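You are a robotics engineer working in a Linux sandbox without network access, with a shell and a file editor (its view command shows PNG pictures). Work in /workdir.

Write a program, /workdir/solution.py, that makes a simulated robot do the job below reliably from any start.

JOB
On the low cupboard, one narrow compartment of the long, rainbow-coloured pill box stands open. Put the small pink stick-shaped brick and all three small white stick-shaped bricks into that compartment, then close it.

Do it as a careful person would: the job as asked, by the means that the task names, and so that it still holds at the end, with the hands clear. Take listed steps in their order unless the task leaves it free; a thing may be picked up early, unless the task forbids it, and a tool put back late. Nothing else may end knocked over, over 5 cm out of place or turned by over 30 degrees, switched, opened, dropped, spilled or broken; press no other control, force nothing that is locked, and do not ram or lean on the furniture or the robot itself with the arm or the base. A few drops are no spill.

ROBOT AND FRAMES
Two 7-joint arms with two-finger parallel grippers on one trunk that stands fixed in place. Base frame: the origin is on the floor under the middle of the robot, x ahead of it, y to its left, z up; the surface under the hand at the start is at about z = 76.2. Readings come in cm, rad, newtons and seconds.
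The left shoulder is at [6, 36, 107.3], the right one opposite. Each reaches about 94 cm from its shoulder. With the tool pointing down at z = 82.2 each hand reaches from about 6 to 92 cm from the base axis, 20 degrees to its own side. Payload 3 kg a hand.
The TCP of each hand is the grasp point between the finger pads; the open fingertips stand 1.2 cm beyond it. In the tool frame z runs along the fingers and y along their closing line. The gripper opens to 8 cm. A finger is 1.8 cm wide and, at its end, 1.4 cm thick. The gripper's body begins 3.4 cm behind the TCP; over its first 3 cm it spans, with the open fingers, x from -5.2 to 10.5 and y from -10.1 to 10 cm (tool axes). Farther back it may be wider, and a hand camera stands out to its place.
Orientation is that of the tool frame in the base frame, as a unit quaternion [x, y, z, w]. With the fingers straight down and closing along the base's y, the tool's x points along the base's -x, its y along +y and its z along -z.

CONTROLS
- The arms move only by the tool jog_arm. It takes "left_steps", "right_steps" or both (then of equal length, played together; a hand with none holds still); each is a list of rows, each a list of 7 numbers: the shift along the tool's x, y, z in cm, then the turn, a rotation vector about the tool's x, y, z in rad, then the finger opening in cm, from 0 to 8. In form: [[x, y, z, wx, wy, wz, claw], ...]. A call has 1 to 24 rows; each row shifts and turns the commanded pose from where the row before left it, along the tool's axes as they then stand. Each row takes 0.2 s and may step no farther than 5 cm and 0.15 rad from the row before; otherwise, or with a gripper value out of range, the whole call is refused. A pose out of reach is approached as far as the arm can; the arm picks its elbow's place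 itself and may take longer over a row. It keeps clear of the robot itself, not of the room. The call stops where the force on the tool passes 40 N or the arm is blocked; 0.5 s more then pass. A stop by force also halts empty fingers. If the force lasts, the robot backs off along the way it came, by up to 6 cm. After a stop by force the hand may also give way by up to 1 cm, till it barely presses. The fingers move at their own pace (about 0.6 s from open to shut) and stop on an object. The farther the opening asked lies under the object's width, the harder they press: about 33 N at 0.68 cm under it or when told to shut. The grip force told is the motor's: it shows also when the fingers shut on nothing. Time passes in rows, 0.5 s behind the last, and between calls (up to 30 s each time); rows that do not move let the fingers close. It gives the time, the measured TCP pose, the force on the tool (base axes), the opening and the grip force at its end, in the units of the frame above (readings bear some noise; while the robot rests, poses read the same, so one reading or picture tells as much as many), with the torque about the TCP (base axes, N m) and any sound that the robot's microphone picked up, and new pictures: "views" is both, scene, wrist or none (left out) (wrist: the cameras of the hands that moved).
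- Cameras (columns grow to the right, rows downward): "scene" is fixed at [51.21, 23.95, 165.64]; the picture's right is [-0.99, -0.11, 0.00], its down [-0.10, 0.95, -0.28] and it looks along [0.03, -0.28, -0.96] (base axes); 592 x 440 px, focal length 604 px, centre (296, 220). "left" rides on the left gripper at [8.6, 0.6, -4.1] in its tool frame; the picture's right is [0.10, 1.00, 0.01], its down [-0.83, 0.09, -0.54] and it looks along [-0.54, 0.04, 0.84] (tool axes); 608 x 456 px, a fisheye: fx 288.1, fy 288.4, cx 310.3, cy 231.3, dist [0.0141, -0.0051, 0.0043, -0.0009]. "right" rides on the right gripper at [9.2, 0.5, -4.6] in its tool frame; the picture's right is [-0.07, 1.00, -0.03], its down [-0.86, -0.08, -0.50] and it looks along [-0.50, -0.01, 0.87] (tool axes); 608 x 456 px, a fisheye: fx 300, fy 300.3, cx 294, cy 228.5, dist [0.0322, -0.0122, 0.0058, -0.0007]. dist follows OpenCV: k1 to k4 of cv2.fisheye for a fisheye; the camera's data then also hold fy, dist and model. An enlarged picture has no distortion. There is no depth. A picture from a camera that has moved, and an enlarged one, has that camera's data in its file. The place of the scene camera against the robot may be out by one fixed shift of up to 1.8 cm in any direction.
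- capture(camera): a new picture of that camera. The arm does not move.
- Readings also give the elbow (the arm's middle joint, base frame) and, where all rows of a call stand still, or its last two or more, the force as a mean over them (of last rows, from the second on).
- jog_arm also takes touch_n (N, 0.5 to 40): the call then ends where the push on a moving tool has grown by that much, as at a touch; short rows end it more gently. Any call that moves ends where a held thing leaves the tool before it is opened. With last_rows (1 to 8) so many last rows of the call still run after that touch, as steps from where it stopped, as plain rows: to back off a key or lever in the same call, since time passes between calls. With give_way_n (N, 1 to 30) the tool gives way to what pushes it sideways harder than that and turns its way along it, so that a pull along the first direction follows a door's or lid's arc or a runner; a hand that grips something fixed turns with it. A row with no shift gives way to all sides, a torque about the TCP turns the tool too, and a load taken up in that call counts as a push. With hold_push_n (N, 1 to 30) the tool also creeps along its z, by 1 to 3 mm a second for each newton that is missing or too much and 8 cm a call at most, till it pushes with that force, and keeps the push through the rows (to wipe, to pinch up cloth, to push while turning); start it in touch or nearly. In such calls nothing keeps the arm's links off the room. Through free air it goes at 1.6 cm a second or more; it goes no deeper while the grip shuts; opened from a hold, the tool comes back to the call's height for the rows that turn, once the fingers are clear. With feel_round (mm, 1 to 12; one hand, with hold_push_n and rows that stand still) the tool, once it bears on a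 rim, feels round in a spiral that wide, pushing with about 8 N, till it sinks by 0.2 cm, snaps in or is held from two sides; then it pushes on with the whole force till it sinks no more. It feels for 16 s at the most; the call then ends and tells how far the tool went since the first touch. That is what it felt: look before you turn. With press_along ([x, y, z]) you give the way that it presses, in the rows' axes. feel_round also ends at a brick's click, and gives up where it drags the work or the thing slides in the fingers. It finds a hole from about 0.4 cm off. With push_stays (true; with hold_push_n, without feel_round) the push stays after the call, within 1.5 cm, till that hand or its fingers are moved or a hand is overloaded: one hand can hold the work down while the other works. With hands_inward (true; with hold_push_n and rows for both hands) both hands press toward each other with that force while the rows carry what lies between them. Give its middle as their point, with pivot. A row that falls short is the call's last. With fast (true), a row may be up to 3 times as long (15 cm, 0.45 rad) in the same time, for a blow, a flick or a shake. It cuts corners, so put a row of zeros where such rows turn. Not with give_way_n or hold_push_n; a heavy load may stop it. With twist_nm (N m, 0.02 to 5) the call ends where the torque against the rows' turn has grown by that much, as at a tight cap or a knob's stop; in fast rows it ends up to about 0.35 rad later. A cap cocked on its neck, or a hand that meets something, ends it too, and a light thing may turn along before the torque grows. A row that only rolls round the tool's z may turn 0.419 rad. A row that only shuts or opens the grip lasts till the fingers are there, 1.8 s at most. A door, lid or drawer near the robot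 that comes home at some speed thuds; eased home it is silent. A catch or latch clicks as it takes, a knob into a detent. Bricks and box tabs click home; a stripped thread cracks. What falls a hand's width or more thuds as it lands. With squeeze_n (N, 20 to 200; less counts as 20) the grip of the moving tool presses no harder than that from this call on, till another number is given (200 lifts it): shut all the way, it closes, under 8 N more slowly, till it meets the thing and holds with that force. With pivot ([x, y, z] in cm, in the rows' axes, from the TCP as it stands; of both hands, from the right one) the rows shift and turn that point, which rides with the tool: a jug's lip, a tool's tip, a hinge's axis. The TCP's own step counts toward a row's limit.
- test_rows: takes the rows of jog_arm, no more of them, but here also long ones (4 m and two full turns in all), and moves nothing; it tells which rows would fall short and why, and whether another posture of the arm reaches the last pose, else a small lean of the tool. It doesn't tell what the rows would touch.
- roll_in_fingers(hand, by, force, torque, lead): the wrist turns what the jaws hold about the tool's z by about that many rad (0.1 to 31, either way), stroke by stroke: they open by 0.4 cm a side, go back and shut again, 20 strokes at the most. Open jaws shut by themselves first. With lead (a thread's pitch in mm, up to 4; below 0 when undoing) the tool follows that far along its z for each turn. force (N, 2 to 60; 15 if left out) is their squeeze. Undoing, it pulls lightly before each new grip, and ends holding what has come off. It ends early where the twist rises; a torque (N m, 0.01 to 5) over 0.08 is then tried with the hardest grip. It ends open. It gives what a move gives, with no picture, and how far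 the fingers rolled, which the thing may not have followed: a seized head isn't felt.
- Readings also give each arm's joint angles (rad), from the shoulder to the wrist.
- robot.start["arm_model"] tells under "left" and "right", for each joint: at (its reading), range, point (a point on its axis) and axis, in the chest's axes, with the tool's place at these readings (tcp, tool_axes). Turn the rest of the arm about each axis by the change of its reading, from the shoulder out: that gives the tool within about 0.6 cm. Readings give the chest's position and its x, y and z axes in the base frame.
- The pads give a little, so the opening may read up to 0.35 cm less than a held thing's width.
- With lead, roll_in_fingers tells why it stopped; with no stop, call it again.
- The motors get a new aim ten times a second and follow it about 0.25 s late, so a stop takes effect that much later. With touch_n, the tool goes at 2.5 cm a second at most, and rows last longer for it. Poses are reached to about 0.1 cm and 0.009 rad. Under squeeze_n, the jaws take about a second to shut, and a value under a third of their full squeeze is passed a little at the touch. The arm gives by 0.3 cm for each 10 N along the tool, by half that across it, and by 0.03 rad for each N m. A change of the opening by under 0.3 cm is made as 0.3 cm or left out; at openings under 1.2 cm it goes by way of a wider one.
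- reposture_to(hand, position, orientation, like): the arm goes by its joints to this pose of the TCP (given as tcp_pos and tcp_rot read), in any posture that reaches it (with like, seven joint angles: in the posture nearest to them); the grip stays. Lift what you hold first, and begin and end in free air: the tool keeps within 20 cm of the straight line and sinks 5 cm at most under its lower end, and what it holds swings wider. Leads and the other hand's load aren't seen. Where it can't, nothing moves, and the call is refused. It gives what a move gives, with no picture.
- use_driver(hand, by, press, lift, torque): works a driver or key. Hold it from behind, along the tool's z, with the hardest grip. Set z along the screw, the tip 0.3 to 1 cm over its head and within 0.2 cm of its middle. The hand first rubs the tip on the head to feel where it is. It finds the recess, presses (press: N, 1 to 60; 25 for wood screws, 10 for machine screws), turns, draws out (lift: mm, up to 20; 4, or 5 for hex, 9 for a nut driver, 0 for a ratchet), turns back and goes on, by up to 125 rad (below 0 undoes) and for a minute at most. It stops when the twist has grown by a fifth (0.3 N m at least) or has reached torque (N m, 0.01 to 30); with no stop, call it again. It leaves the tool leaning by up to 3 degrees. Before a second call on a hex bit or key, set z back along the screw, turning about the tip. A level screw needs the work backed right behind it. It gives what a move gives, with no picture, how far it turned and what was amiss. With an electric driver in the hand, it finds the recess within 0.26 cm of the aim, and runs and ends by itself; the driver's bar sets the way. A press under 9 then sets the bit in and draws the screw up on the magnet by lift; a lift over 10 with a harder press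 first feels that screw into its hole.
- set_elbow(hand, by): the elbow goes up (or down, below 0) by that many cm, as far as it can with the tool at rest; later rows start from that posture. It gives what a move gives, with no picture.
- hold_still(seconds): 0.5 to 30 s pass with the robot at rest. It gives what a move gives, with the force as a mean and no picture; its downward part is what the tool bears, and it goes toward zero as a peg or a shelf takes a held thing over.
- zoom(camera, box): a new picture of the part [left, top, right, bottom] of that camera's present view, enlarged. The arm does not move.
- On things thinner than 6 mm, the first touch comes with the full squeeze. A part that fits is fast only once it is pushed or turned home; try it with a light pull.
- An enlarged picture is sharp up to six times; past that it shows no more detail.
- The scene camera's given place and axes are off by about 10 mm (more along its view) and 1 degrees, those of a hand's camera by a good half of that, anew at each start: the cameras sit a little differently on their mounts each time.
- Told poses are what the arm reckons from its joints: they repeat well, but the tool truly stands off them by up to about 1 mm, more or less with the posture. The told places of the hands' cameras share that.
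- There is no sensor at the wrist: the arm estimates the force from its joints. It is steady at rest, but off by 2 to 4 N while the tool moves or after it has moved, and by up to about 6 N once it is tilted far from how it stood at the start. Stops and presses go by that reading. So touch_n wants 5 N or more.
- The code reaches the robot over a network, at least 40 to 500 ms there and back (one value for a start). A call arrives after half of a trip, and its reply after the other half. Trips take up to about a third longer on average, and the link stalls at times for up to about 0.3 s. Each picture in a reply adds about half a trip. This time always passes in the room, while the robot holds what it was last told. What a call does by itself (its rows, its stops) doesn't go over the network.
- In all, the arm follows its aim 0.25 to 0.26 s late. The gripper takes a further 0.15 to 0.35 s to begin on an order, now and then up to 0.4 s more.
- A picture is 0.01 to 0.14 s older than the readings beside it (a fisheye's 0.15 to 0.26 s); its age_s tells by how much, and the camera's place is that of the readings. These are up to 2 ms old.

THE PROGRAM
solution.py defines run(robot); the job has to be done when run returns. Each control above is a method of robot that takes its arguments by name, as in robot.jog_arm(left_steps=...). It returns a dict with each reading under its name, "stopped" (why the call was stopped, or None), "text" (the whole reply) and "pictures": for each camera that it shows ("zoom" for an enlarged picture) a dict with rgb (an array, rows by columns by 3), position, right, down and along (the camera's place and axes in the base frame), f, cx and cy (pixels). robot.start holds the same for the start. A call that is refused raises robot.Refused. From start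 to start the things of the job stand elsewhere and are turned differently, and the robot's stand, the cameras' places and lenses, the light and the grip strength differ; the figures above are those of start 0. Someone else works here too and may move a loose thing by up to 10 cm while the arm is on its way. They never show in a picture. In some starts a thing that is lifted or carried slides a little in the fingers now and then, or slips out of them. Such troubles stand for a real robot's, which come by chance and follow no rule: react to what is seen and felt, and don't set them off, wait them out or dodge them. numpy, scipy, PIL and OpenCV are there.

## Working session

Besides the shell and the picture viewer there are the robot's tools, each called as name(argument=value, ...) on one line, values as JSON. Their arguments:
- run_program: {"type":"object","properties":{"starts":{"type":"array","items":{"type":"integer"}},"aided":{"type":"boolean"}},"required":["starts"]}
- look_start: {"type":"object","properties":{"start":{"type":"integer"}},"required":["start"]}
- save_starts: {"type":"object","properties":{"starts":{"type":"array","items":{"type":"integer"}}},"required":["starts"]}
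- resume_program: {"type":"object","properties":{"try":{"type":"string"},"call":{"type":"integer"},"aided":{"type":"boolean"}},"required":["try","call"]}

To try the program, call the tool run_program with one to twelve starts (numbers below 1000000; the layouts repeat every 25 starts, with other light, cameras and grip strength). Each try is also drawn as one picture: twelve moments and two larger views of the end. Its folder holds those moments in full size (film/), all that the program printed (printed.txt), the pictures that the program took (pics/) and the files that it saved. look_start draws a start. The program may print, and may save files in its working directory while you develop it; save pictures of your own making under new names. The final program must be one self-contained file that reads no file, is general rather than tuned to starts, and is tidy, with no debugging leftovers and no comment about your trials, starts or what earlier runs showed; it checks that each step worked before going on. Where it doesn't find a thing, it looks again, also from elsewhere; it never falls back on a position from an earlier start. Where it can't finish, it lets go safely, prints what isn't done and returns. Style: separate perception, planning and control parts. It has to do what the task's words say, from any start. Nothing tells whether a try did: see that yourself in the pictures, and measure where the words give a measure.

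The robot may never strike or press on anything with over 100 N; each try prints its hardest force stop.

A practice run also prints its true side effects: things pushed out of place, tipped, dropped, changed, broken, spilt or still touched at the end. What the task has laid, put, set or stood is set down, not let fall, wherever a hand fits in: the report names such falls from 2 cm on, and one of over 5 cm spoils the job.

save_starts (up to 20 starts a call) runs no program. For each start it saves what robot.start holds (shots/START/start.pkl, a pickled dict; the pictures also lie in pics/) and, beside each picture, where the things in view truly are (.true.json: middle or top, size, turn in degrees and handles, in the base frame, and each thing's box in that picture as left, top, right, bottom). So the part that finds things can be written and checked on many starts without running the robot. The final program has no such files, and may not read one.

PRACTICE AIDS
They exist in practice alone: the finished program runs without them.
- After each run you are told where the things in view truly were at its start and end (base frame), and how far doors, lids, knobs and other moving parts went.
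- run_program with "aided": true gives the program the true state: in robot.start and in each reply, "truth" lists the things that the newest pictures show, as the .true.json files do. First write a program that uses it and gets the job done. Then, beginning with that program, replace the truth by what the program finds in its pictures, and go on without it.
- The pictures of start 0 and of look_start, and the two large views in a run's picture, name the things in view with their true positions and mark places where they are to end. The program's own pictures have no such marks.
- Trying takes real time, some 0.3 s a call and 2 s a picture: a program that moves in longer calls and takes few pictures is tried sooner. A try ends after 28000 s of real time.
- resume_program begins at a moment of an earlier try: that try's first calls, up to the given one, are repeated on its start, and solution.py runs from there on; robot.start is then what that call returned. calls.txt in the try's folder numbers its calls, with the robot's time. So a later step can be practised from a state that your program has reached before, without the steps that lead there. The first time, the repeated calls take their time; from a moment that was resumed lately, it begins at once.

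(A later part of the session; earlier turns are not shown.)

View /workdir/runs/007_start2/film.png

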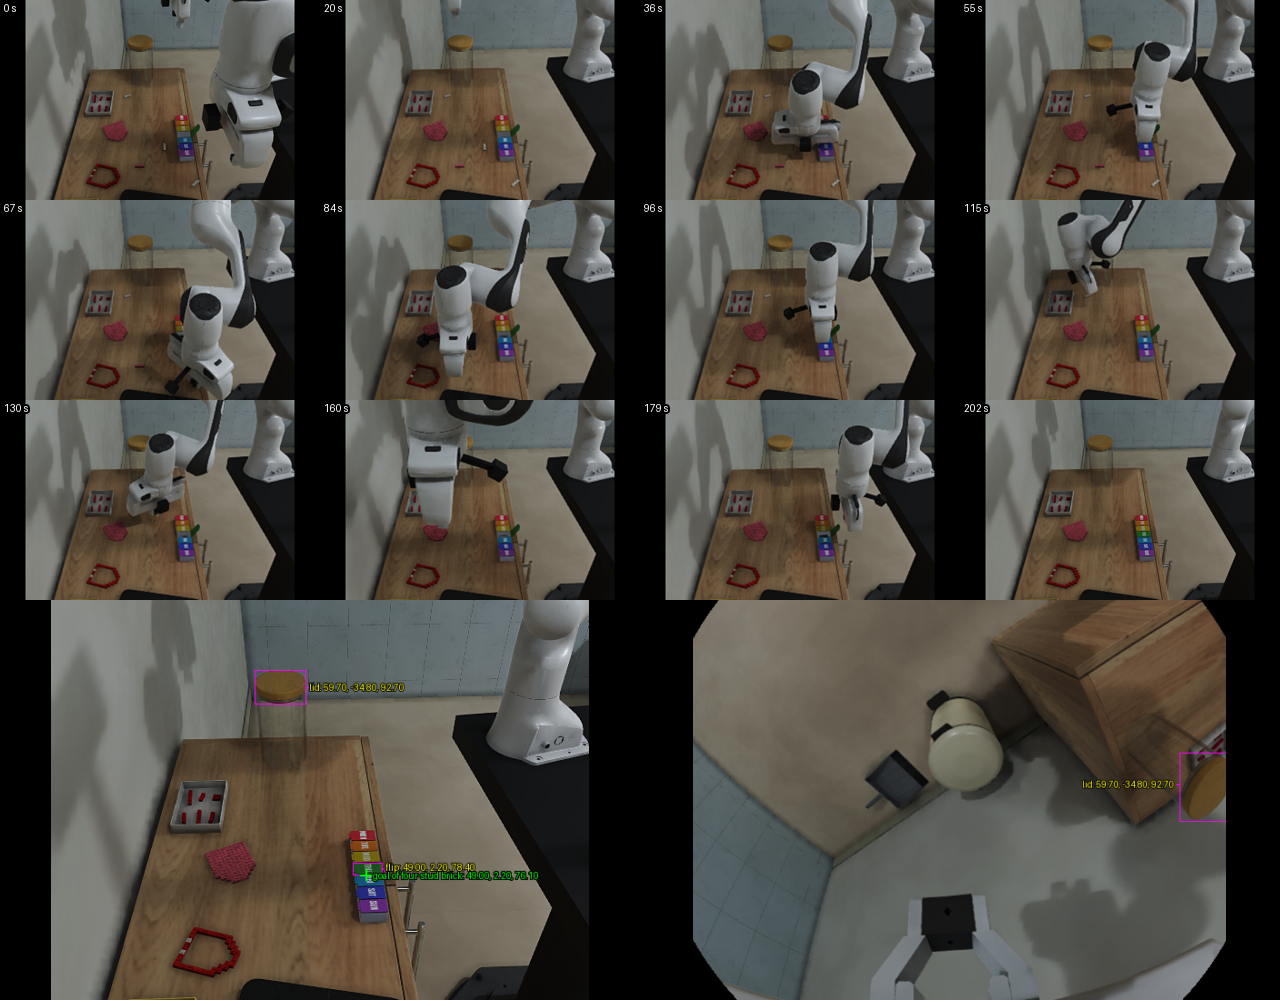

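run_program(starts=[0,1,5,8,9,11,13,14,17,19], aided=true)

```text
start 0: the program ran to its end; ended at 164 s after 227 calls; force stops 0; side effects: none; picture: runs/008_start0/film.png
truly, at the start (base frame, cm): four-stud brick middle [66.4, -11.5, 76.4], turned -98.0 degrees; parts box top [57.6, 9.8, 76.3], turned -70.0 degrees; four-stud brick middle [42.7, 20.3, 76.4], turned -117.0 degrees; four-stud brick middle [75.5, 3.1, 76.4], turned 163.0 degrees; four-stud brick middle [47.7, 13.1, 76.4], turned 96.0 degrees; flip middle [60.8, 11.0, 80.2], turned to 125.0 degrees (shut 0.0, open 125.0); lid middle [51.5, -16.9, 92.9], turned -130.0 degrees; glass storage jar middle [51.5, -16.9, 84.3], turned -130.0 degrees; kitchen scale middle [49.0, 42.0, 77.0], turned -92.0 degrees; kitchen scale tare button middle [40.2, 36.7, 78.1], slid to -0.0 (shut 0.0, open 0.2); square brick middle [65.5, 40.0, 76.8], turned 86.0 degrees; wide brick middle [66.0, 36.2, 76.8], turned 109.0 degrees; wide brick middle [65.0, 43.8, 76.8], turned 88.0 degrees; flip middle [54.8, 17.1, 78.6], turned to -0.0 degrees (shut 0.0, open 125.0); square brick middle [67.8, 40.0, 76.8], turned 84.0 degrees; three-stud brick middle [68.5, 36.5, 76.8], turned 82.0 degrees
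truly, at the end (base frame, cm): four-stud brick middle [66.4, -11.5, 76.4], turned -98.0 degrees; parts box top [57.6, 9.8, 76.3], turned -70.0 degrees; four-stud brick middle [57.7, 9.3, 76.8], turned -160.0 degrees; four-stud brick middle [75.5, 3.1, 76.4], turned 163.0 degrees; four-stud brick middle [57.4, 10.3, 76.8], turned 20.0 degrees; flip middle [60.8, 11.0, 80.2], turned to 125.0 degrees (shut 0.0, open 125.0); kitchen scale tare button middle [40.2, 36.7, 78.1], slid to -0.0 (shut 0.0, open 0.2); kitchen scale middle [49.0, 42.0, 77.0], turned -92.0 degrees
truly, parts that move: flip turns from 0 (shut) to 125 (open) degrees: 125 at the start, 125 to 125 on the way, 125 at the end; kitchen scale tare button slides from 0 (shut) to 2 (open) mm: -0 at the start, -0 to -0 on the way, -0 at the end; flip turns from 0 (shut) to 125 (open) degrees: -0 at the start, -0 to -0 on the way, -0 at the end; flip turns from 0 (shut) to 125 (open) degrees: -0 at the start, -0 to -0 on the way, -0 at the end; flip turns from 0 (shut) to 125 (open) degrees: -0 at the start, -0 to -0 on the way, -0 at the end; flip turns from 0 (shut) to 125 (open) degrees: -0 at the start, -0 to -0 on the way, -0 at the end; flip turns from 0 (shut) to 125 (open) degrees: -0 at the start, -0 to -0 on the way, -0 at the end; flip turns from 0 (shut) to 125 (open) degrees: -0 at the start, -0 to -0 on the way, -0 at the end
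Looking again, because no hand can get at a white brick.
Looking again, because no hand can get at a white brick.
Looking again, because no hand can get at a white brick.
Looking again, because no hand can get at a white brick.
Looking again, because no hand can get at a white brick.
Looking again, because no hand can get at a white brick.
Looking again, because no hand can get at a white brick.
Looking again, because no hand can get at a white brick.
Looking again, because no hand can get at a white brick.
Looking again, because no hand can get at a white brick.
Looking again, because no hand can get at a white brick.
Looking again, because no hand can get at a white brick.
Looking again, because no hand can get at a white brick.
Looking again, because no hand can get at a white brick.

start 1: the program ran to its end; ended at 134 s after 191 calls; force stops 0; side effects: none; picture: runs/008_start1/film.png
truly, at the start (base frame, cm): four-stud brick middle [53.4, 14.0, 75.8], turned 152.0 degrees; parts box top [69.9, 6.7, 75.6], turned 143.0 degrees; four-stud brick middle [85.3, 3.0, 75.8], turned 77.0 degrees; four-stud brick middle [77.9, -7.0, 75.8], turned -138.0 degrees; four-stud brick middle [61.7, 4.0, 75.8], turned 142.0 degrees; flip middle [67.9, 4.0, 79.6], turned to 125.0 degrees (shut 0.0, open 125.0); wide brick middle [57.7, 33.2, 76.2], turned 155.0 degrees; three-stud brick middle [59.3, 35.2, 76.2], turned 128.0 degrees; square brick middle [54.6, 35.5, 76.2], turned 132.0 degrees; square brick middle [56.2, 37.2, 76.2], turned 130.0 degrees; wide brick middle [60.7, 37.0, 76.2], turned 148.0 degrees; sorting tray middle [56.2, 37.4, 76.6], turned 142.0 degrees; square brick middle [57.7, 39.3, 76.2], turned 129.0 degrees;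 wide brick middle [51.5, 37.7, 76.2], turned 134.0 degrees; wide brick middle [53.3, 39.8, 76.2], turned 146.0 degrees; four-stud brick middle [54.8, 41.8, 76.2], turned 141.0 degrees
truly, at the end (base frame, cm): four-stud brick middle [53.4, 14.0, 75.8], turned 152.0 degrees; parts box top [69.9, 6.7, 75.6], turned 143.0 degrees; four-stud brick middle [85.3, 3.0, 75.8], turned 77.0 degrees; four-stud brick middle [77.9, -7.0, 75.8], turned -138.0 degrees; four-stud brick middle [61.7, 4.0, 75.8], turned 142.0 degrees; flip middle [67.9, 4.0, 79.6], turned to 125.0 degrees (shut 0.0, open 125.0); wide brick middle [51.5, 37.7, 76.2], turned 134.0 degrees; wide brick middle [53.3, 39.8, 76.2], turned 146.0 degrees; four-stud brick middle [54.8, 41.8, 76.2], turned 141.0 degrees
truly, parts that move: flip turns from 0 (shut) to 125 (open) degrees: 125 at the start, 125 to 125 on the way, 125 at the end; flip turns from 0 (shut) to 125 (open) degrees: 125 at the start, 125 to 125 on the way, 125 at the end; flip turns from 0 (shut) to 125 (open) degrees: -0 at the start, -0 to -0 on the way, -0 at the end; kitchen scale tare button slides from 0 (shut) to 2 (open) mm: -0 at the start, -0 to -0 on the way, -0 at the end; flip turns from 0 (shut) to 125 (open) degrees: -0 at the start, -0 to -0 on the way, -0 at the end; flip turns from 0 (shut) to 125 (open) degrees: -0 at the start, -0 to -0 on the way, -0 at the end; flip turns from 0 (shut) to 125 (open) degrees: -0 at the start, -0 to -0 on the way, -0 at the end; flip turns from 0 (shut) to 125 (open) degrees: -0 at the start, -0 to -0 on the way, -0 at the end
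Looking again, because no hand can get at a white brick.
Looking again, because no hand can get at a white brick.
Looking again, because no hand can get at a white brick.
Looking again, because no hand can get at a white brick.
Looking again, because no hand can get at a white brick.
Looking again, because no hand can get at a white brick.
Looking again, because no hand can get at a white brick.
Looking again, because no hand can get at a white brick.
Looking again, because no hand can get at a white brick.
Looking again, because no hand can get at a white brick.
Looking again, because no hand can get at a white brick.
Looking again, because no hand can get at a white brick.
Looking again, because no hand can get at a white brick.
Looking again, because no hand can get at a white brick.

start 5: the program ran to its end; ended at 254 s after 137 calls; force stops 0; side effects: none; picture: runs/008_start5/film.png
truly, at the start (base frame, cm): four-stud brick middle [61.0, -18.2, 75.3], turned -44.0 degrees; parts box top [58.5, 1.8, 75.2], turned 77.0 degrees; four-stud brick middle [53.1, -9.4, 75.3], turned -156.0 degrees; four-stud brick middle [67.3, -5.2, 75.3], turned -107.0 degrees; four-stud brick middle [62.3, -7.6, 75.3], turned 133.0 degrees; flip middle [55.2, 2.6, 79.1], turned to 125.0 degrees (shut 0.0, open 125.0); wide brick middle [62.6, 21.9, 75.7], turned 147.0 degrees; flip middle [56.8, -5.8, 77.4], turned to -0.0 degrees (shut 0.0, open 125.0); three-stud brick middle [64.5, 23.6, 75.7], turned 119.0 degrees; square brick middle [59.9, 24.6, 75.7], turned 123.0 degrees; square brick middle [61.8, 26.0, 75.7], turned 121.0 degrees; flip middle [60.4, 9.3, 77.4], turned to -0.0 degrees (shut 0.0, open 125.0); wide brick middle [66.1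, 25.2, 75.7], turned 140.0 degrees; sorting tray middle [61.8, 26.3, 76.1], turned 133.0 degrees; square brick middle [63.6, 28.0, 75.7], turned 120.0 degrees; wide brick middle [57.2, 27.3, 75.7], turned 126.0 degrees
truly, at the end (base frame, cm): four-stud brick middle [58.4, 2.2, 76.3], turned -14.0 degrees; parts box top [58.6, 1.7, 75.2], turned 77.0 degrees; four-stud brick middle [58.2, 1.3, 75.7], turned -13.0 degrees; four-stud brick middle [58.3, 1.4, 76.3], turned 167.0 degrees; flip middle [58.7, 1.7, 77.4], turned to -0.0 degrees (shut 0.0, open 125.0)
truly, parts that move: flip turns from 0 (shut) to 125 (open) degrees: 125 at the start, -0 to 125 on the way, -0 at the end; flip turns from 0 (shut) to 125 (open) degrees: -0 at the start, -0 to -0 on the way, -0 at the end; flip turns from 0 (shut) to 125 (open) degrees: -0 at the start, -0 to -0 on the way, -0 at the end; flip turns from 0 (shut) to 125 (open) degrees: -0 at the start, -0 to -0 on the way, -0 at the end; flip turns from 0 (shut) to 125 (open) degrees: -0 at the start, -0 to -0 on the way, -0 at the end; flip turns from 0 (shut) to 125 (open) degrees: -0 at the start, -0 to -0 on the way, -0 at the end; flip turns from 0 (shut) to 125 (open) degrees: -0 at the start, -0 to -0 on the way, -0 at the end; kitchen scale tare button slides from 0 (shut) to 2 (open) mm: -0 at the start, -0 to -0 on the way, -0 at the end
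Looking again, because a white brick is no longer where it was.

start 8: the program ran to its end; ended at 496 s after 303 calls; force stops 0; side effects: none; picture: runs/008_start8/film.png
truly, at the start (base frame, cm): four-stud brick middle [44.8, -3.9, 76.6], turned 9.0 degrees; parts box top [47.7, -16.5, 76.5], turned 177.0 degrees; four-stud brick middle [50.6, 14.8, 76.6], turned -43.0 degrees; four-stud brick middle [72.3, -10.0, 76.6], turned 13.0 degrees; four-stud brick middle [44.9, 2.0, 76.6], turned 93.0 degrees; flip middle [47.6, -19.9, 80.4], turned to 125.0 degrees (shut 0.0, open 125.0); lid middle [50.2, -37.9, 93.0], turned -107.0 degrees; glass storage jar middle [50.2, -37.9, 84.5], turned -107.0 degrees; closed brick ring middle [68.7, 14.3, 76.6], turned -79.0 degrees; wide brick middle [64.2, 24.2, 77.0], turned 107.0 degrees; three-stud brick middle [66.7, 24.3, 77.0], turned 79.0 degrees; wide brick middle [69.0, 24.5, 77.0], turned 100.0 degrees; flip middle [55.5, -16.8, 78.7], turned to -0.0 degrees (shut 0.0, open 125.0); flip middle [52.9, -16.7, 78.7], turned to -0.0 degrees (shut 0.0, open 125.0); square brick middle [63.9, 28.1, 77.0], turned 83.0 degrees; square brick middle [66.2, 27.9, 77.0], turned 81.0 degrees
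truly, at the end (base frame, cm): four-stud brick middle [44.8, -3.9, 76.6], turned 9.0 degrees; parts box top [47.7, -16.5, 76.5], turned 177.0 degrees; four-stud brick middle [50.6, 14.8, 76.6], turned -43.0 degrees; four-stud brick middle [72.3, -10.0, 76.6], turned 13.0 degrees; four-stud brick middle [44.9, 2.0, 76.6], turned 93.0 degrees; flip middle [47.6, -19.9, 80.4], turned to 125.0 degrees (shut 0.0, open 125.0); lid middle [50.2, -37.9, 93.0], turned -107.0 degrees; glass storage jar middle [50.2, -37.9, 84.5], turned -107.0 degrees; kitchen scale middle [45.3, 31.1, 77.2], turned -56.0 degrees
truly, parts that move: flip turns from 0 (shut) to 125 (open) degrees: 125 at the start, 125 to 125 on the way, 125 at the end; flip turns from 0 (shut) to 125 (open) degrees: -0 at the start, -0 to -0 on the way, -0 at the end; flip turns from 0 (shut) to 125 (open) degrees: -0 at the start, -0 to -0 on the way, -0 at the end; flip turns from 0 (shut) to 125 (open) degrees: -0 at the start, -0 to -0 on the way, -0 at the end; flip turns from 0 (shut) to 125 (open) degrees: -0 at the start, -0 to -0 on the way, -0 at the end; flip turns from 0 (shut) to 125 (open) degrees: -0 at the start, -0 to -0 on the way, -0 at the end; kitchen scale tare button slides from 0 (shut) to 2 (open) mm: -0 at the start, -0 to -0 on the way, -0 at the end; flip turns from 0 (shut) to 125 (open) degrees: -0 at the start, -0 to -0 on the way, -0 at the end
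Looking again, because a white brick is no longer where it was.
Looking again, because a white brick is no longer where it was.
Looking again, because a white brick is no longer where it was.
Looking again, because a white brick is no longer where it was.
Looking again, because a white brick is no longer where it was.
Looking again, because a white brick is no longer where it was.
Looking again, because a white brick is no longer where it was.
Looking again, because a white brick is no longer where it was.
Looking again, because a white brick is no longer where it was.
Looking again, because a white brick is no longer where it was.
Looking again, because a white brick is no longer where it was.
Looking again, because a white brick is no longer where it was.
Looking again, because a white brick is no longer where it was.
Looking again, because a white brick is no longer where it was.

start 9: the program ran to its end; ended at 219 s after 260 calls; force stops 0; side effects: none; picture: runs/008_start9/film.png
truly, at the start (base frame, cm): four-stud brick middle [65.5, -20.8, 76.2], turned 103.0 degrees; parts box top [60.2, 13.9, 76.1], turned -85.0 degrees; four-stud brick middle [40.6, 17.6, 76.2], turned 105.0 degrees; four-stud brick middle [56.4, 4.4, 76.2], turned -104.0 degrees; four-stud brick middle [48.6, 10.0, 76.2], turned 92.0 degrees; flip middle [63.6, 14.3, 80.0], turned to 125.0 degrees (shut 0.0, open 125.0); lid middle [53.6, -23.8, 92.6], turned -81.0 degrees; glass storage jar middle [53.6, -23.8, 84.1], turned -81.0 degrees; square brick middle [70.3, -14.0, 76.6], turned 87.0 degrees; three-stud brick middle [73.2, -14.1, 76.6], turned 82.0 degrees; four-stud brick middle [70.3, -8.1, 76.6], turned 89.0 degrees; sorting tray middle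 [72.8, -11.0, 77.0], turned 92.0 degrees; six-stud brick middle [75.5, -13.9, 76.6], turned 98.0 degrees; six-stud brick middle [72.7, -8.0, 76.6], turned 96.0 degrees; four-stud brick middle [75.4, -7.9, 76.6], turned 100.0 degrees; kitchen scale tare button middle [40.9, 31.2, 77.8], slid to -0.0 (shut 0.0, open 0.2)
truly, at the end (base frame, cm): four-stud brick middle [65.5, -20.8, 76.2], turned 103.0 degrees; parts box top [60.3, 13.9, 76.1], turned -85.0 degrees; four-stud brick middle [60.2, 14.8, 77.2], turned -178.0 degrees; four-stud brick middle [60.2, 13.6, 76.6], turned -172.0 degrees; flip middle [63.7, 14.2, 80.0], turned to 125.0 degrees (shut 0.0, open 125.0); kitchen scale tare button middle [40.9, 31.2, 77.8], slid to -0.0 (shut 0.0, open 0.2); kitchen scale middle [49.3, 37.0, 76.8], turned -88.0 degrees; lid middle [53.6, -23.8, 92.6], turned -81.0 degrees
truly, parts that move: flip turns from 0 (shut) to 125 (open) degrees: 125 at the start, 125 to 125 on the way, 125 at the end; kitchen scale tare button slides from 0 (shut) to 2 (open) mm: -0 at the start, -0 to -0 on the way, -0 at the end; flip turns from 0 (shut) to 125 (open) degrees: 125 at the start, 125 to 125 on the way, 125 at the end; flip turns from 0 (shut) to 125 (open) degrees: -0 at the start, -0 to -0 on the way, -0 at the end; flip turns from 0 (shut) to 125 (open) degrees: -0 at the start, -0 to -0 on the way, -0 at the end; flip turns from 0 (shut) to 125 (open) degrees: -0 at the start, -0 to -0 on the way, -0 at the end; flip turns from 0 (shut) to 125 (open) degrees: -0 at the start, -0 to -0 on the way, -0 at the end; flip turns from 0 (shut) to 125 (open) degrees: -0 at the start, -0 to -0 on the way, -0 at the end
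Looking again, because no hand can get at a pink brick.
Looking again, because no hand can get at a pink brick.
Looking again, because no hand can get at a pink brick.
Looking again, because no hand can get at a pink brick.
Looking again, because no hand can get at a pink brick.
Looking again, because no hand can get at a pink brick.
Looking again, because no hand can get at a pink brick.
Looking again, because no hand can get at a pink brick.
Looking again, because no hand can get at a pink brick.
Looking again, because no hand can get at a pink brick.
Looking again, because no hand can get at a pink brick.
Looking again, because no hand can get at a pink brick.
Looking again, because no hand can get at a pink brick.
Looking again, because no hand can get at a pink brick.

start 11: the program ran to its end; ended at 173 s after 229 calls; force stops 0; side effects: none; picture: runs/008_start11/film.png
truly, at the start (base frame, cm): four-stud brick middle [67.0, -24.1, 76.9], turned -163.0 degrees; parts box top [71.6, -5.6, 76.8], turned -25.0 degrees; four-stud brick middle [60.6, 2.4, 76.9], turned -156.0 degrees; four-stud brick middle [81.8, -19.7, 76.9], turned -56.0 degrees; four-stud brick middle [61.1, -8.5, 76.9], turned 129.0 degrees; flip middle [73.0, -2.5, 80.7], turned to 125.0 degrees (shut 0.0, open 125.0); wide brick middle [63.8, 20.8, 77.3], turned 142.0 degrees; square brick middle [61.4, 23.8, 77.3], turned 119.0 degrees; three-stud brick middle [65.8, 22.4, 77.3], turned 115.0 degrees; square brick middle [63.3, 25.0, 77.3], turned 117.0 degrees; sorting tray middle [63.4, 25.2, 77.7], turned 129.0 degrees; wide brick middle [58.9, 26.7, 77.3], turned 121.0 degrees; wide brick middle [67.6, 23.9, 77.3], turned 135.0 degrees; square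 brick middle [65.3, 26.8, 77.3], turned 115.0 degrees; wide brick middle [61.1, 28.2, 77.3], turned 132.0 degrees; four-stud brick middle [63.0, 29.8, 77.3], turned 128.0 degrees
truly, at the end (base frame, cm): four-stud brick middle [67.0, -24.1, 76.9], turned -163.0 degrees; parts box top [71.6, -5.6, 76.8], turned -25.0 degrees; four-stud brick middle [81.8, -19.7, 76.9], turned -56.0 degrees; four-stud brick middle [72.1, -5.9, 77.3], turned 64.0 degrees; flip middle [73.1, -2.5, 80.7], turned to 125.0 degrees (shut 0.0, open 125.0); main light switch rocker middle [52.0, 52.0, 124.9], turned to 7.0 degrees (shut -7.0, open 7.0)
truly, parts that move: flip turns from 0 (shut) to 125 (open) degrees: 125 at the start, 125 to 125 on the way, 125 at the end; flip turns from 0 (shut) to 125 (open) degrees: 125 at the start, 125 to 125 on the way, 125 at the end; flip turns from 0 (shut) to 125 (open) degrees: -0 at the start, -0 to -0 on the way, -0 at the end; flip turns from 0 (shut) to 125 (open) degrees: -0 at the start, -0 to -0 on the way, -0 at the end; kitchen scale tare button slides from 0 (shut) to 2 (open) mm: -0 at the start, -0 to -0 on the way, -0 at the end; flip turns from 0 (shut) to 125 (open) degrees: -0 at the start, -0 to -0 on the way, -0 at the end; flip turns from 0 (shut) to 125 (open) degrees: -0 at the start, -0 to -0 on the way, -0 at the end; flip turns from 0 (shut) to 125 (open) degrees: -0 at the start, -0 to -0 on the way, -0 at the end
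Looking again, because no hand can get at a white brick.
Looking again, because no hand can get at a white brick.
Looking again, because no hand can get at a white brick.
Looking again, because no hand can get at a white brick.
Looking again, because no hand can get at a white brick.
Looking again, because no hand can get at a white brick.
Looking again, because no hand can get at a white brick.
Looking again, because no hand can get at a white brick.
Looking again, because no hand can get at a white brick.
Looking again, because no hand can get at a white brick.
Looking again, because no hand can get at a white brick.
Looking again, because no hand can get at a white brick.
Looking again, because no hand can get at a white brick.
Looking again, because no hand can get at a white brick.

start 13: the program ran to its end; ended at 231 s after 117 calls; force stops 0; side effects: none; picture: runs/008_start13/film.png
truly, at the start (base frame, cm): four-stud brick middle [38.2, -23.5, 77.2], turned -172.0 degrees; parts box top [48.3, -49.8, 77.1], turned -92.0 degrees; four-stud brick middle [43.0, -29.5, 77.2], turned 97.0 degrees; four-stud brick middle [61.7, -48.3, 77.2], turned -25.0 degrees; four-stud brick middle [42.1, -35.5, 77.2], turned 91.0 degrees; flip middle [51.7, -49.9, 81.0], turned to 125.0 degrees (shut 0.0, open 125.0); lid middle [49.7, -71.7, 93.7], turned -41.0 degrees; flip middle [48.1, -52.4, 79.4], turned to -0.0 degrees (shut 0.0, open 125.0); flip middle [48.3, -47.2, 79.4], turned to -0.0 degrees (shut 0.0, open 125.0); flip middle [48.0, -55.0, 79.4], turned to -0.0 degrees (shut 0.0, open 125.0); flip middle [48.3, -44.6, 79.4], turned to -0.0 degrees (shut 0.0, open 125.0); flip middle [47.9, -57.6, 79.4], turned to -0.0 degrees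 (shut 0.0, open 125.0); flip middle [48.4, -42.0, 79.4], turned to -0.0 degrees (shut 0.0, open 125.0); pill box middle [48.3, -49.8, 78.0], turned -92.0 degrees; square brick middle [61.8, -9.9, 77.6], turned 81.0 degrees; wide brick middle [62.0, -13.8, 77.6], turned 105.0 degrees
truly, at the end (base frame, cm): four-stud brick middle [48.4, -50.5, 78.2], turned 174.0 degrees; parts box top [48.3, -49.8, 77.1], turned -92.0 degrees; four-stud brick middle [48.3, -50.4, 77.6], turned -2.0 degrees; four-stud brick middle [48.4, -49.1, 78.2], turned -6.0 degrees; four-stud brick middle [48.4, -49.3, 77.6], turned -3.0 degrees; flip middle [48.2, -49.8, 79.4], turned to -0.0 degrees (shut 0.0, open 125.0); lid middle [49.7, -71.7, 93.7], turned -41.0 degrees; flip middle [47.9, -57.6, 79.4], turned to -0.0 degrees (shut 0.0, open 125.0); glass storage jar middle [49.7, -71.7, 85.1], turned -41.0 degrees; flip middle [48.0, -55.0, 79.4], turned to -0.0 degrees (shut 0.0, open 125.0); flip middle [48.1, -52.4, 79.4], turned to -0.0 degrees (shut 0.0, open 125.0); flip middle [48.3, -47.2, 79.4], turned to -0.0 degrees (shut 0.0, open 125.0); pill box middle [48.3, -49.8, 78.0], turned -92.0 degrees; flip middle [48.4, -44.6, 79.4], turned to -0.0 degrees (shut 0.0, open 125.0); flip middle [48.4, -42.0, 79.4], turned to -0.0 degrees (shut 0.0, open 125.0)
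truly, parts that move: flip turns from 0 (shut) to 125 (open) degrees: 125 at the start, -0 to 125 on the way, -0 at the end; flip turns from 0 (shut) to 125 (open) degrees: -0 at the start, -0 to -0 on the way, -0 at the end; flip turns from 0 (shut) to 125 (open) degrees: -0 at the start, -0 to -0 on the way, -0 at the end; flip turns from 0 (shut) to 125 (open) degrees: -0 at the start, -0 to -0 on the way, -0 at the end; flip turns from 0 (shut) to 125 (open) degrees: -0 at the start, -0 to -0 on the way, -0 at the end; flip turns from 0 (shut) to 125 (open) degrees: -0 at the start, -0 to -0 on the way, -0 at the end; flip turns from 0 (shut) to 125 (open) degrees: -0 at the start, -0 to -0 on the way, -0 at the end; kitchen scale tare button slides from 0 (shut) to 2 (open) mm: -0 at the start, -0 to -0 on the way, -0 at the end

start 14: the program ran to its end; ended at 240 s after 138 calls; force stops 0; side effects: none; picture: runs/008_start14/film.png
truly, at the start (base frame, cm): four-stud brick middle [60.6, 11.2, 75.6], turned 169.0 degrees; parts box top [74.9, -5.7, 75.5], turned -70.0 degrees; four-stud brick middle [60.6, -3.2, 75.6], turned -88.0 degrees; four-stud brick middle [54.8, 2.4, 75.6], turned 83.0 degrees; four-stud brick middle [57.2, -1.6, 75.6], turned 135.0 degrees; flip middle [78.1, -4.5, 79.4], turned to 125.0 degrees (shut 0.0, open 125.0); wide brick middle [56.3, 27.8, 76.0], turned 149.0 degrees; closed brick ring middle [64.5, 17.7, 75.6], turned 7.0 degrees; three-stud brick middle [58.1, 29.7, 76.0], turned 121.0 degrees; square brick middle [53.5, 30.5, 76.0], turned 126.0 degrees; wide brick middle [59.7, 31.3, 76.0], turned 142.0 degrees; square brick middle [55.3, 32.0, 76.0], turned 124.0 degrees; sorting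 tray middle [55.4, 32.2, 76.4], turned 135.0 degrees; square brick middle [57.0, 33.9, 76.0], turned 122.0 degrees; wide brick middle [50.7, 33.1, 76.0], turned 128.0 degrees; wide brick middle [52.7, 34.9, 76.0], turned 139.0 degrees
truly, at the end (base frame, cm): four-stud brick middle [75.4, -6.4, 76.0], turned -160.0 degrees; parts box top [74.9, -5.6, 75.5], turned -70.0 degrees; four-stud brick middle [74.7, -5.0, 76.0], turned -161.0 degrees; four-stud brick middle [75.3, -6.4, 76.6], turned 21.0 degrees; four-stud brick middle [74.9, -5.7, 76.1], turned -159.0 degrees; flip middle [74.8, -5.7, 77.8], turned to -0.0 degrees (shut 0.0, open 125.0); wide brick middle [52.7, 34.9, 76.0], turned 139.0 degrees; four-stud brick middle [54.4, 36.7, 76.0], turned 135.0 degrees; wide brick middle [50.7, 33.1, 76.0], turned 128.0 degrees
truly, parts that move: flip turns from 0 (shut) to 125 (open) degrees: 125 at the start, -0 to 125 on the way, -0 at the end; kitchen scale tare button slides from 0 (shut) to 2 (open) mm: -0 at the start, -0 to -0 on the way, -0 at the end; flip turns from 0 (shut) to 125 (open) degrees: 125 at the start, -0 to 125 on the way, -0 at the end; flip turns from 0 (shut) to 125 (open) degrees: -0 at the start, -0 to -0 on the way, -0 at the end; flip turns from 0 (shut) to 125 (open) degrees: -0 at the start, -0 to -0 on the way, -0 at the end; flip turns from 0 (shut) to 125 (open) degrees: -0 at the start, -0 to -0 on the way, -0 at the end; flip turns from 0 (shut) to 125 (open) degrees: -0 at the start, -0 to -0 on the way, -0 at the end; flip turns from 0 (shut) to 125 (open) degrees: -0 at the start, -0 to -0 on the way, -0 at the end
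Looking again, because the fingers missed a white brick.

start 17: the program ran to its end; ended at 551 s after 297 calls; force stops 0; side effects: none; picture: runs/008_start17/film.png
truly, at the start (base frame, cm): four-stud brick middle [38.6, -28.0, 75.5], turned 60.0 degrees; parts box top [47.0, -36.2, 75.3], turned 68.0 degrees; four-stud brick middle [36.7, -46.4, 75.5], turned 170.0 degrees; four-stud brick middle [43.3, -51.5, 75.5], turned -20.0 degrees; four-stud brick middle [37.5, -35.3, 75.5], turned 88.0 degrees; flip middle [43.8, -34.9, 79.3], turned to 125.0 degrees (shut 0.0, open 125.0); lid middle [42.8, -72.4, 91.9], turned -86.0 degrees; flip middle [44.1, -43.4, 77.6], turned to -0.0 degrees (shut 0.0, open 125.0); glass storage jar middle [42.8, -72.4, 83.4], turned -86.0 degrees; flip middle [45.1, -41.0, 77.6], turned to -0.0 degrees (shut 0.0, open 125.0); kitchen scale middle [42.3, -4.3, 76.1], turned -97.0 degrees; flip middle [46.1, -38.6, 77.6], turned to -0.0 degrees (shut 0.0, open 125.0); wide brick middle [58.7, -7.1, 75.9], turned 80.0 degrees; square brick middle [58.6, -10.9, 75.9], turned 78.0 degrees; kitchen scale tare button middle [33.0, -8.7, 77.1], slid to -0.0 (shut 0.0, open 0.2); wide brick middle [58.6, -14.8, 75.9], turned 102.0 degrees
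truly, at the end (base frame, cm): four-stud brick middle [38.6, -28.0, 75.5], turned 60.0 degrees; parts box top [47.0, -36.2, 75.3], turned 68.0 degrees; four-stud brick middle [46.8, -36.9, 75.9], turned 158.0 degrees; four-stud brick middle [47.2, -35.5, 75.9], turned 155.0 degrees; four-stud brick middle [37.5, -35.3, 75.5], turned 88.0 degrees; flip middle [43.8, -34.9, 79.3], turned to 125.0 degrees (shut 0.0, open 125.0); lid middle [42.8, -72.4, 91.9], turned -86.0 degrees; glass storage jar middle [42.8, -72.4, 83.4], turned -86.0 degrees; flip middle [44.1, -43.4, 77.6], turned to -0.0 degrees (shut 0.0, open 125.0); flip middle [45.1, -41.0, 77.6], turned to -0.0 degrees (shut 0.0, open 125.0); flip middle [46.1, -38.6, 77.6], turned to -0.0 degrees (shut 0.0, open 125.0); square brick middle [57.2, -60.9, 75.9], turned 82.0 degrees; pill box middle [47.0, -36.2, 76.3], turned 68.0 degrees; four-stud brick middle [57.6, -55.0, 75.9], turned 84.0 degrees; flip middle [48.0, -33.8, 77.6], turned to -0.0 degrees (shut 0.0, open 125.0); sorting tray middle [59.9, -58.1, 76.3], turned 88.0 degrees
truly, parts that move: flip turns from 0 (shut) to 125 (open) degrees: 125 at the start, 125 to 125 on the way, 125 at the end; flip turns from 0 (shut) to 125 (open) degrees: -0 at the start, -0 to -0 on the way, -0 at the end; flip turns from 0 (shut) to 125 (open) degrees: -0 at the start, -0 to -0 on the way, -0 at the end; flip turns from 0 (shut) to 125 (open) degrees: -0 at the start, -0 to -0 on the way, -0 at the end; kitchen scale tare button slides from 0 (shut) to 2 (open) mm: -0 at the start, -0 to -0 on the way, -0 at the end; flip turns from 0 (shut) to 125 (open) degrees: -0 at the start, -0 to -0 on the way, -0 at the end; flip turns from 0 (shut) to 125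 (open) degrees: -0 at the start, -0 to -0 on the way, -0 at the end; flip turns from 0 (shut) to 125 (open) degrees: -0 at the start, -0 to -0 on the way, -0 at the end
Looking again, because no hand can get at a white brick.
Looking again, because no hand can get at a white brick.
Looking again, because no hand can get at a white brick.
Looking again, because no hand can get at a white brick.
Looking again, because no hand can get at a white brick.
Looking again, because no hand can get at a white brick.
Looking again, because no hand can get at a white brick.
Looking again, because no hand can get at a white brick.
Looking again, because no hand can get at a white brick.
Looking again, because no hand can get at a white brick.
Looking again, because no hand can get at a white brick.
Looking again, because no hand can get at a white brick.
Looking again, because no hand can get at a white brick.
Looking again, because no hand can get at a white brick.

start 19: the program ran to its end; ended at 525 s after 319 calls; force stops 0; side effects: none; picture: runs/008_start19/film.png
truly, at the start (base frame, cm): four-stud brick middle [61.5, -1.1, 75.4], turned -9.0 degrees; parts box top [63.7, -18.9, 75.3], turned -43.0 degrees; four-stud brick middle [51.6, -0.3, 75.4], turned 109.0 degrees; four-stud brick middle [71.3, -6.8, 75.4], turned -139.0 degrees; four-stud brick middle [57.0, -4.4, 75.4], turned 128.0 degrees; flip middle [66.0, -16.4, 79.2], turned to 125.0 degrees (shut 0.0, open 125.0); closed brick ring middle [66.6, 16.7, 75.4], turned -33.0 degrees; wide brick middle [59.9, 24.9, 75.8], turned 142.0 degrees; three-stud brick middle [61.9, 26.5, 75.8], turned 114.0 degrees; wide brick middle [63.7, 27.9, 75.8], turned 135.0 degrees; lid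 middle [80.3, -34.6, 91.8], turned -7.0 degrees; square brick middle [57.4, 27.9, 75.8], turned 118.0 degrees; brick roof slab middle [78.6, 6.7, 75.4], turned -103.0 degrees; square brick middle [59.4, 29.1, 75.8], turned 116.0 degrees; sorting tray middle [59.5, 29.3, 76.2], turned 128.0 degrees; square brick middle [61.4, 30.9, 75.8], turned 115.0 degrees
truly, at the end (base frame, cm): four-stud brick middle [61.5, -1.1, 75.4], turned -9.0 degrees; parts box top [63.6, -19.0, 75.3], turned -42.0 degrees; four-stud brick middle [51.6, -0.3, 75.4], turned 109.0 degrees; four-stud brick middle [71.3, -6.8, 75.4], turned -139.0 degrees; four-stud brick middle [62.7, -7.2, 75.4], turned 60.0 degrees; flip middle [65.9, -16.4, 79.2], turned to 125.0 degrees (shut 0.0, open 125.0)
truly, parts that move: flip turns from 0 (shut) to 125 (open) degrees: 125 at the start, 125 to 125 on the way, 125 at the end; flip turns from 0 (shut) to 125 (open) degrees: 125 at the start, 125 to 125 on the way, 125 at the end; flip turns from 0 (shut) to 125 (open) degrees: -0 at the start, -0 to -0 on the way, -0 at the end; flip turns from 0 (shut) to 125 (open) degrees: -0 at the start, -0 to -0 on the way, -0 at the end; flip turns from 0 (shut) to 125 (open) degrees: -0 at the start, -0 to -0 on the way, -0 at the end; flip turns from 0 (shut) to 125 (open) degrees: -0 at the start, -0 to -0 on the way, -0 at the end; flip turns from 0 (shut) to 125 (open) degrees: -0 at the start, -0 to -0 on the way, -0 at the end; flip turns from 0 (shut) to 125 (open) degrees: -0 at the start, -0 to -0 on the way, -0 at the end
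Looking again, because a white brick is no longer where it was.
Looking again, because the fingers found nothing under them.
Looking again, because the fingers found nothing under them.
Looking again, because the fingers found nothing under them.
Looking again, because the fingers found nothing under them.
Looking again, because the fingers found nothing under them.
Looking again, because the fingers found nothing under them.
Looking again, because a finger came down on something beside a white brick.
Looking again, because the fingers found nothing under them.
Looking again, because the fingers found nothing under them.
Looking again, because the fingers found nothing under them.
Looking again, because the fingers found nothing under them.
Looking again, because the fingers found nothing under them.
Looking again, because the fingers found nothing under them.
```

```bash
cd /workdir && for s in 0 1 9 11 17; do echo "== $s"; grep -m1 -B16 '! hover_over' runs/008_start$s/log.txt | grep -v ' jog ' | cut -c1-200 | uniq -c -w 22 | tail -5; done; echo == 8; grep -E 'scan|hover_over|refit_brick' runs/008_start8/log.txt | head -3 | cut -c1-420; echo == 19; grep -m1 -B14 '! settle' runs/008_start19/log.txt | cut -c1-170; echo == 14;  grep -m1 -B12 '! take' runs/008_start14/log.txt | cut -c1-170; grep -m1 'stopped in' runs/008_start14/log.txt
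```

```text
== 0
      1 [54]  > stow [white([75.79  3.11 76.21] 163 q0.99 err[0.29 0.01] -0)]
      1 [54]   > take [white([75.79  3.11 76.21] 163 q0.99 err[0.29 0.01] -0)]
      1 [54]    > hover_over [white([75.79  3.11 76.21] 163 q0.99 err[0.29 0.01] -0)]
      1 [54]     grips []0 (0.2s)
      1 [54]     ! hover_over no hand can get at a white brick
== 1
      1 [20]  > stow [white([61.96  4.   75.28] 141 q0.99 err[ 0.26 -0.  ] -1)]
      1 [20]   > take [white([61.96  4.   75.28] 141 q0.99 err[ 0.26 -0.  ] -1)]
      1 [20]    > hover_over [white([61.96  4.   75.28] 141 q0.99 err[ 0.26 -0.  ] -1)]
      1 [20]     grips []0 (0.2s)
      1 [20]     ! hover_over no hand can get at a white brick
== 9
      1 [87]  > stow [pink([ 65.66 -21.14  75.89] 103 q1.00 err[ 0.16 -0.34] -0)]
      1 [87]   > take [pink([ 65.66 -21.14  75.89] 103 q1.00 err[ 0.16 -0.34] -0)]
      1 [87]    > hover_over [pink([ 65.66 -21.14  75.89] 103 q1.00 err[ 0.16 -0.34] -0)]
      1 [87]     grips []0 (0.2s)
      1 [87]     ! hover_over no hand can get at a pink brick
== 11
      1 [56]  > stow [white([ 82.06 -19.53  76.71] 123 q1.00 err[0.26 0.17] -1)]
      1 [56]   > take [white([ 82.06 -19.53  76.71] 123 q1.00 err[0.26 0.17] -1)]
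      1 [56]    > hover_over [white([ 82.06 -19.53  76.71] 123 q1.00 err[0.26 0.17] -1)]
      1 [56]     grips []0 (0.2s)
      1 [56]     ! hover_over no hand can get at a white brick
== 17
      2 [57]     route None (0.6s)
      1 [57]     route None (1.0s)
      1 [57]     route [P([ 49.03 -36.35 107.12] 337 0), P([ 30.   -58.   107.12] 140 0), P([ 30.   -58.   107.12] 140 0)] (0.1s)
      4 [59]     route None (1.6s)
      1 [59]     ! hover_over no hand can get at a white brick
== 8
[22]   scan [white([45.02  1.6  75.9 ] 93 q1.00 err[ 0.12 -0.4 ] -0), white([50.71 14.65 75.9 ] 138 q1.00 err[ 0.11 -0.15] 1), white([72.8  -9.89 75.9 ] 13 q0.99 err[0.5  0.11] -0), pink([44.92 -3.56 75.9 ] 9 q0.77 err[0.12 0.34] -0), white([ 48.02 -14.32  75.9 ] -3 q0.71 err[  3.22 -10.42] -12)] (2.6s)
[22]    > hover_over [white([ 48.02 -14.32  75.9 ] -3 q0.71 err[  3.22 -10.42] -12)]
[27]    refit_brick None (0.0s)
== 19
[56]       jog r 15 [62.91, -7.31, 77.02] F [1.0, -2.1, -1.0] gap 2.66 t 85.3 stopped in row 14 (right hand): the force on the tool changed by as much as was asked; the c
[56]    settle 0.14 (0.0s)
[57]      jog r 1 [62.87, -7.36, 77.16] F [1.0, -1.9, 0.6] gap 2.66 t 86.0  
[58]      jog r 1 [62.88, -7.36, 77.16] F [1.0, -1.9, 0.5] gap 3.68 t 87.2  
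[59]      jog r 3 [62.83, -7.36, 80.64] F [0.4, -1.1, 0.6] gap 3.68 t 88.4  
[59]   > take [white([62.84 -7.24 75.46] 420 q1.00 err[ 0.14 -0.04] -0)]
[59]    > hover_over [white([62.84 -7.24 75.46] 420 q1.00 err[ 0.14 -0.04] -0)]
[59]     grips [G(right P([62.84 -7.24 76.69] 240 0) gap1.6 ends=False direct=True), G(right P([62.81 -7.28 76.78] 240 8) gap1.6 ends=False direct=True)]67 (0.2s)
[59]     route [P([62.84 -7.24 85.46] 330 24), P([62.84 -7.24 85.46] 240 0), P([62.84 -7.24 80.39] 240 0)] (0.0s)
[60]       jog r 1 [62.85, -7.35, 80.62] F [0.4, -1.0, 0.5] gap 1.57 t 90.1  
[61]       jog r 21 [62.9, -7.31, 80.41] F [-0.5, -1.7, 0.5] gap 1.57 t 94.9  
[62]    refit_brick white([62.68 -7.4  75.46] 60 q1.00 err[-0.02 -0.2 ] 0) (0.0s)
[63]       jog r 5 [62.66, -7.51, 77.61] F [0.6, -0.2, 1.7] gap 1.57 t 97.0  
[64]       jog r 15 [62.65, -7.47, 76.34] F [0.4, -2.0, 1.6] gap 1.57 t 100.6  
[64]     ! settle the fingers found nothing under them
== 14
[21]       jog l 18 [29.95, 58.03, 107.16] F [-1.4, 1.3, 1.6] gap 8.0 t 22.1  
[21]     route [P([ 76.18 -17.23 111.13] 226 0), P([ 60.61  -2.98 111.13] 272 0), P([60.61 -2.98 80.11] 272 0)] (0.0s)
[22]       jog r 1 [76.19, -17.28, 111.14] F [0.4, 0.6, 1.2] gap 1.72 t 24.9  
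[23]       jog r 21 [60.65, -2.99, 80.02] F [-0.5, 0.3, 0.7] gap 1.72 t 29.8  
[24]    refit_brick white([60.51 -2.97 75.18] 92 q0.74 err[-0.09  0.23] 0) (0.1s)
[25]       jog r 4 [60.53, -3.02, 77.94] F [-0.5, -0.4, 1.4] gap 1.72 t 31.8  
[26]       jog r 24 [60.6, -2.98, 77.16] F [1.1, 0.2, 1.0] gap 1.72 t 35.0 stopped in row 12 (right hand): the force on the tool changed by as much as was asked; the comm
[26]    settle 0.75 (0.0s)
[26]    refit_brick white([60.6  -3.63 75.93] 92 q0.98 err[ 0.   -0.43] -0) (0.1s)
[27]      jog r 3 [60.63, -3.78, 77.24] F [0.2, -0.2, 0.0] gap 1.72 t 36.4  
[28]      jog r 1 [60.6, -3.71, 77.24] F [0.3, 0.5, 0.5] gap 0.0 t 37.9  
[29]      jog r 1 [60.59, -3.71, 77.24] F [0.3, 0.4, 0.5] gap 1.6 t 39.2  
[29]    ! take the fingers missed a white brick
[26]       jog r 24 [60.6, -2.98, 77.16] F [1.1, 0.2, 1.0] gap 1.72 t 35.0 stopped in row 12 (right hand): the force on the tool changed by as much as was asked; the commanded pose now lies on the row's line, as far along as the tool got 
```

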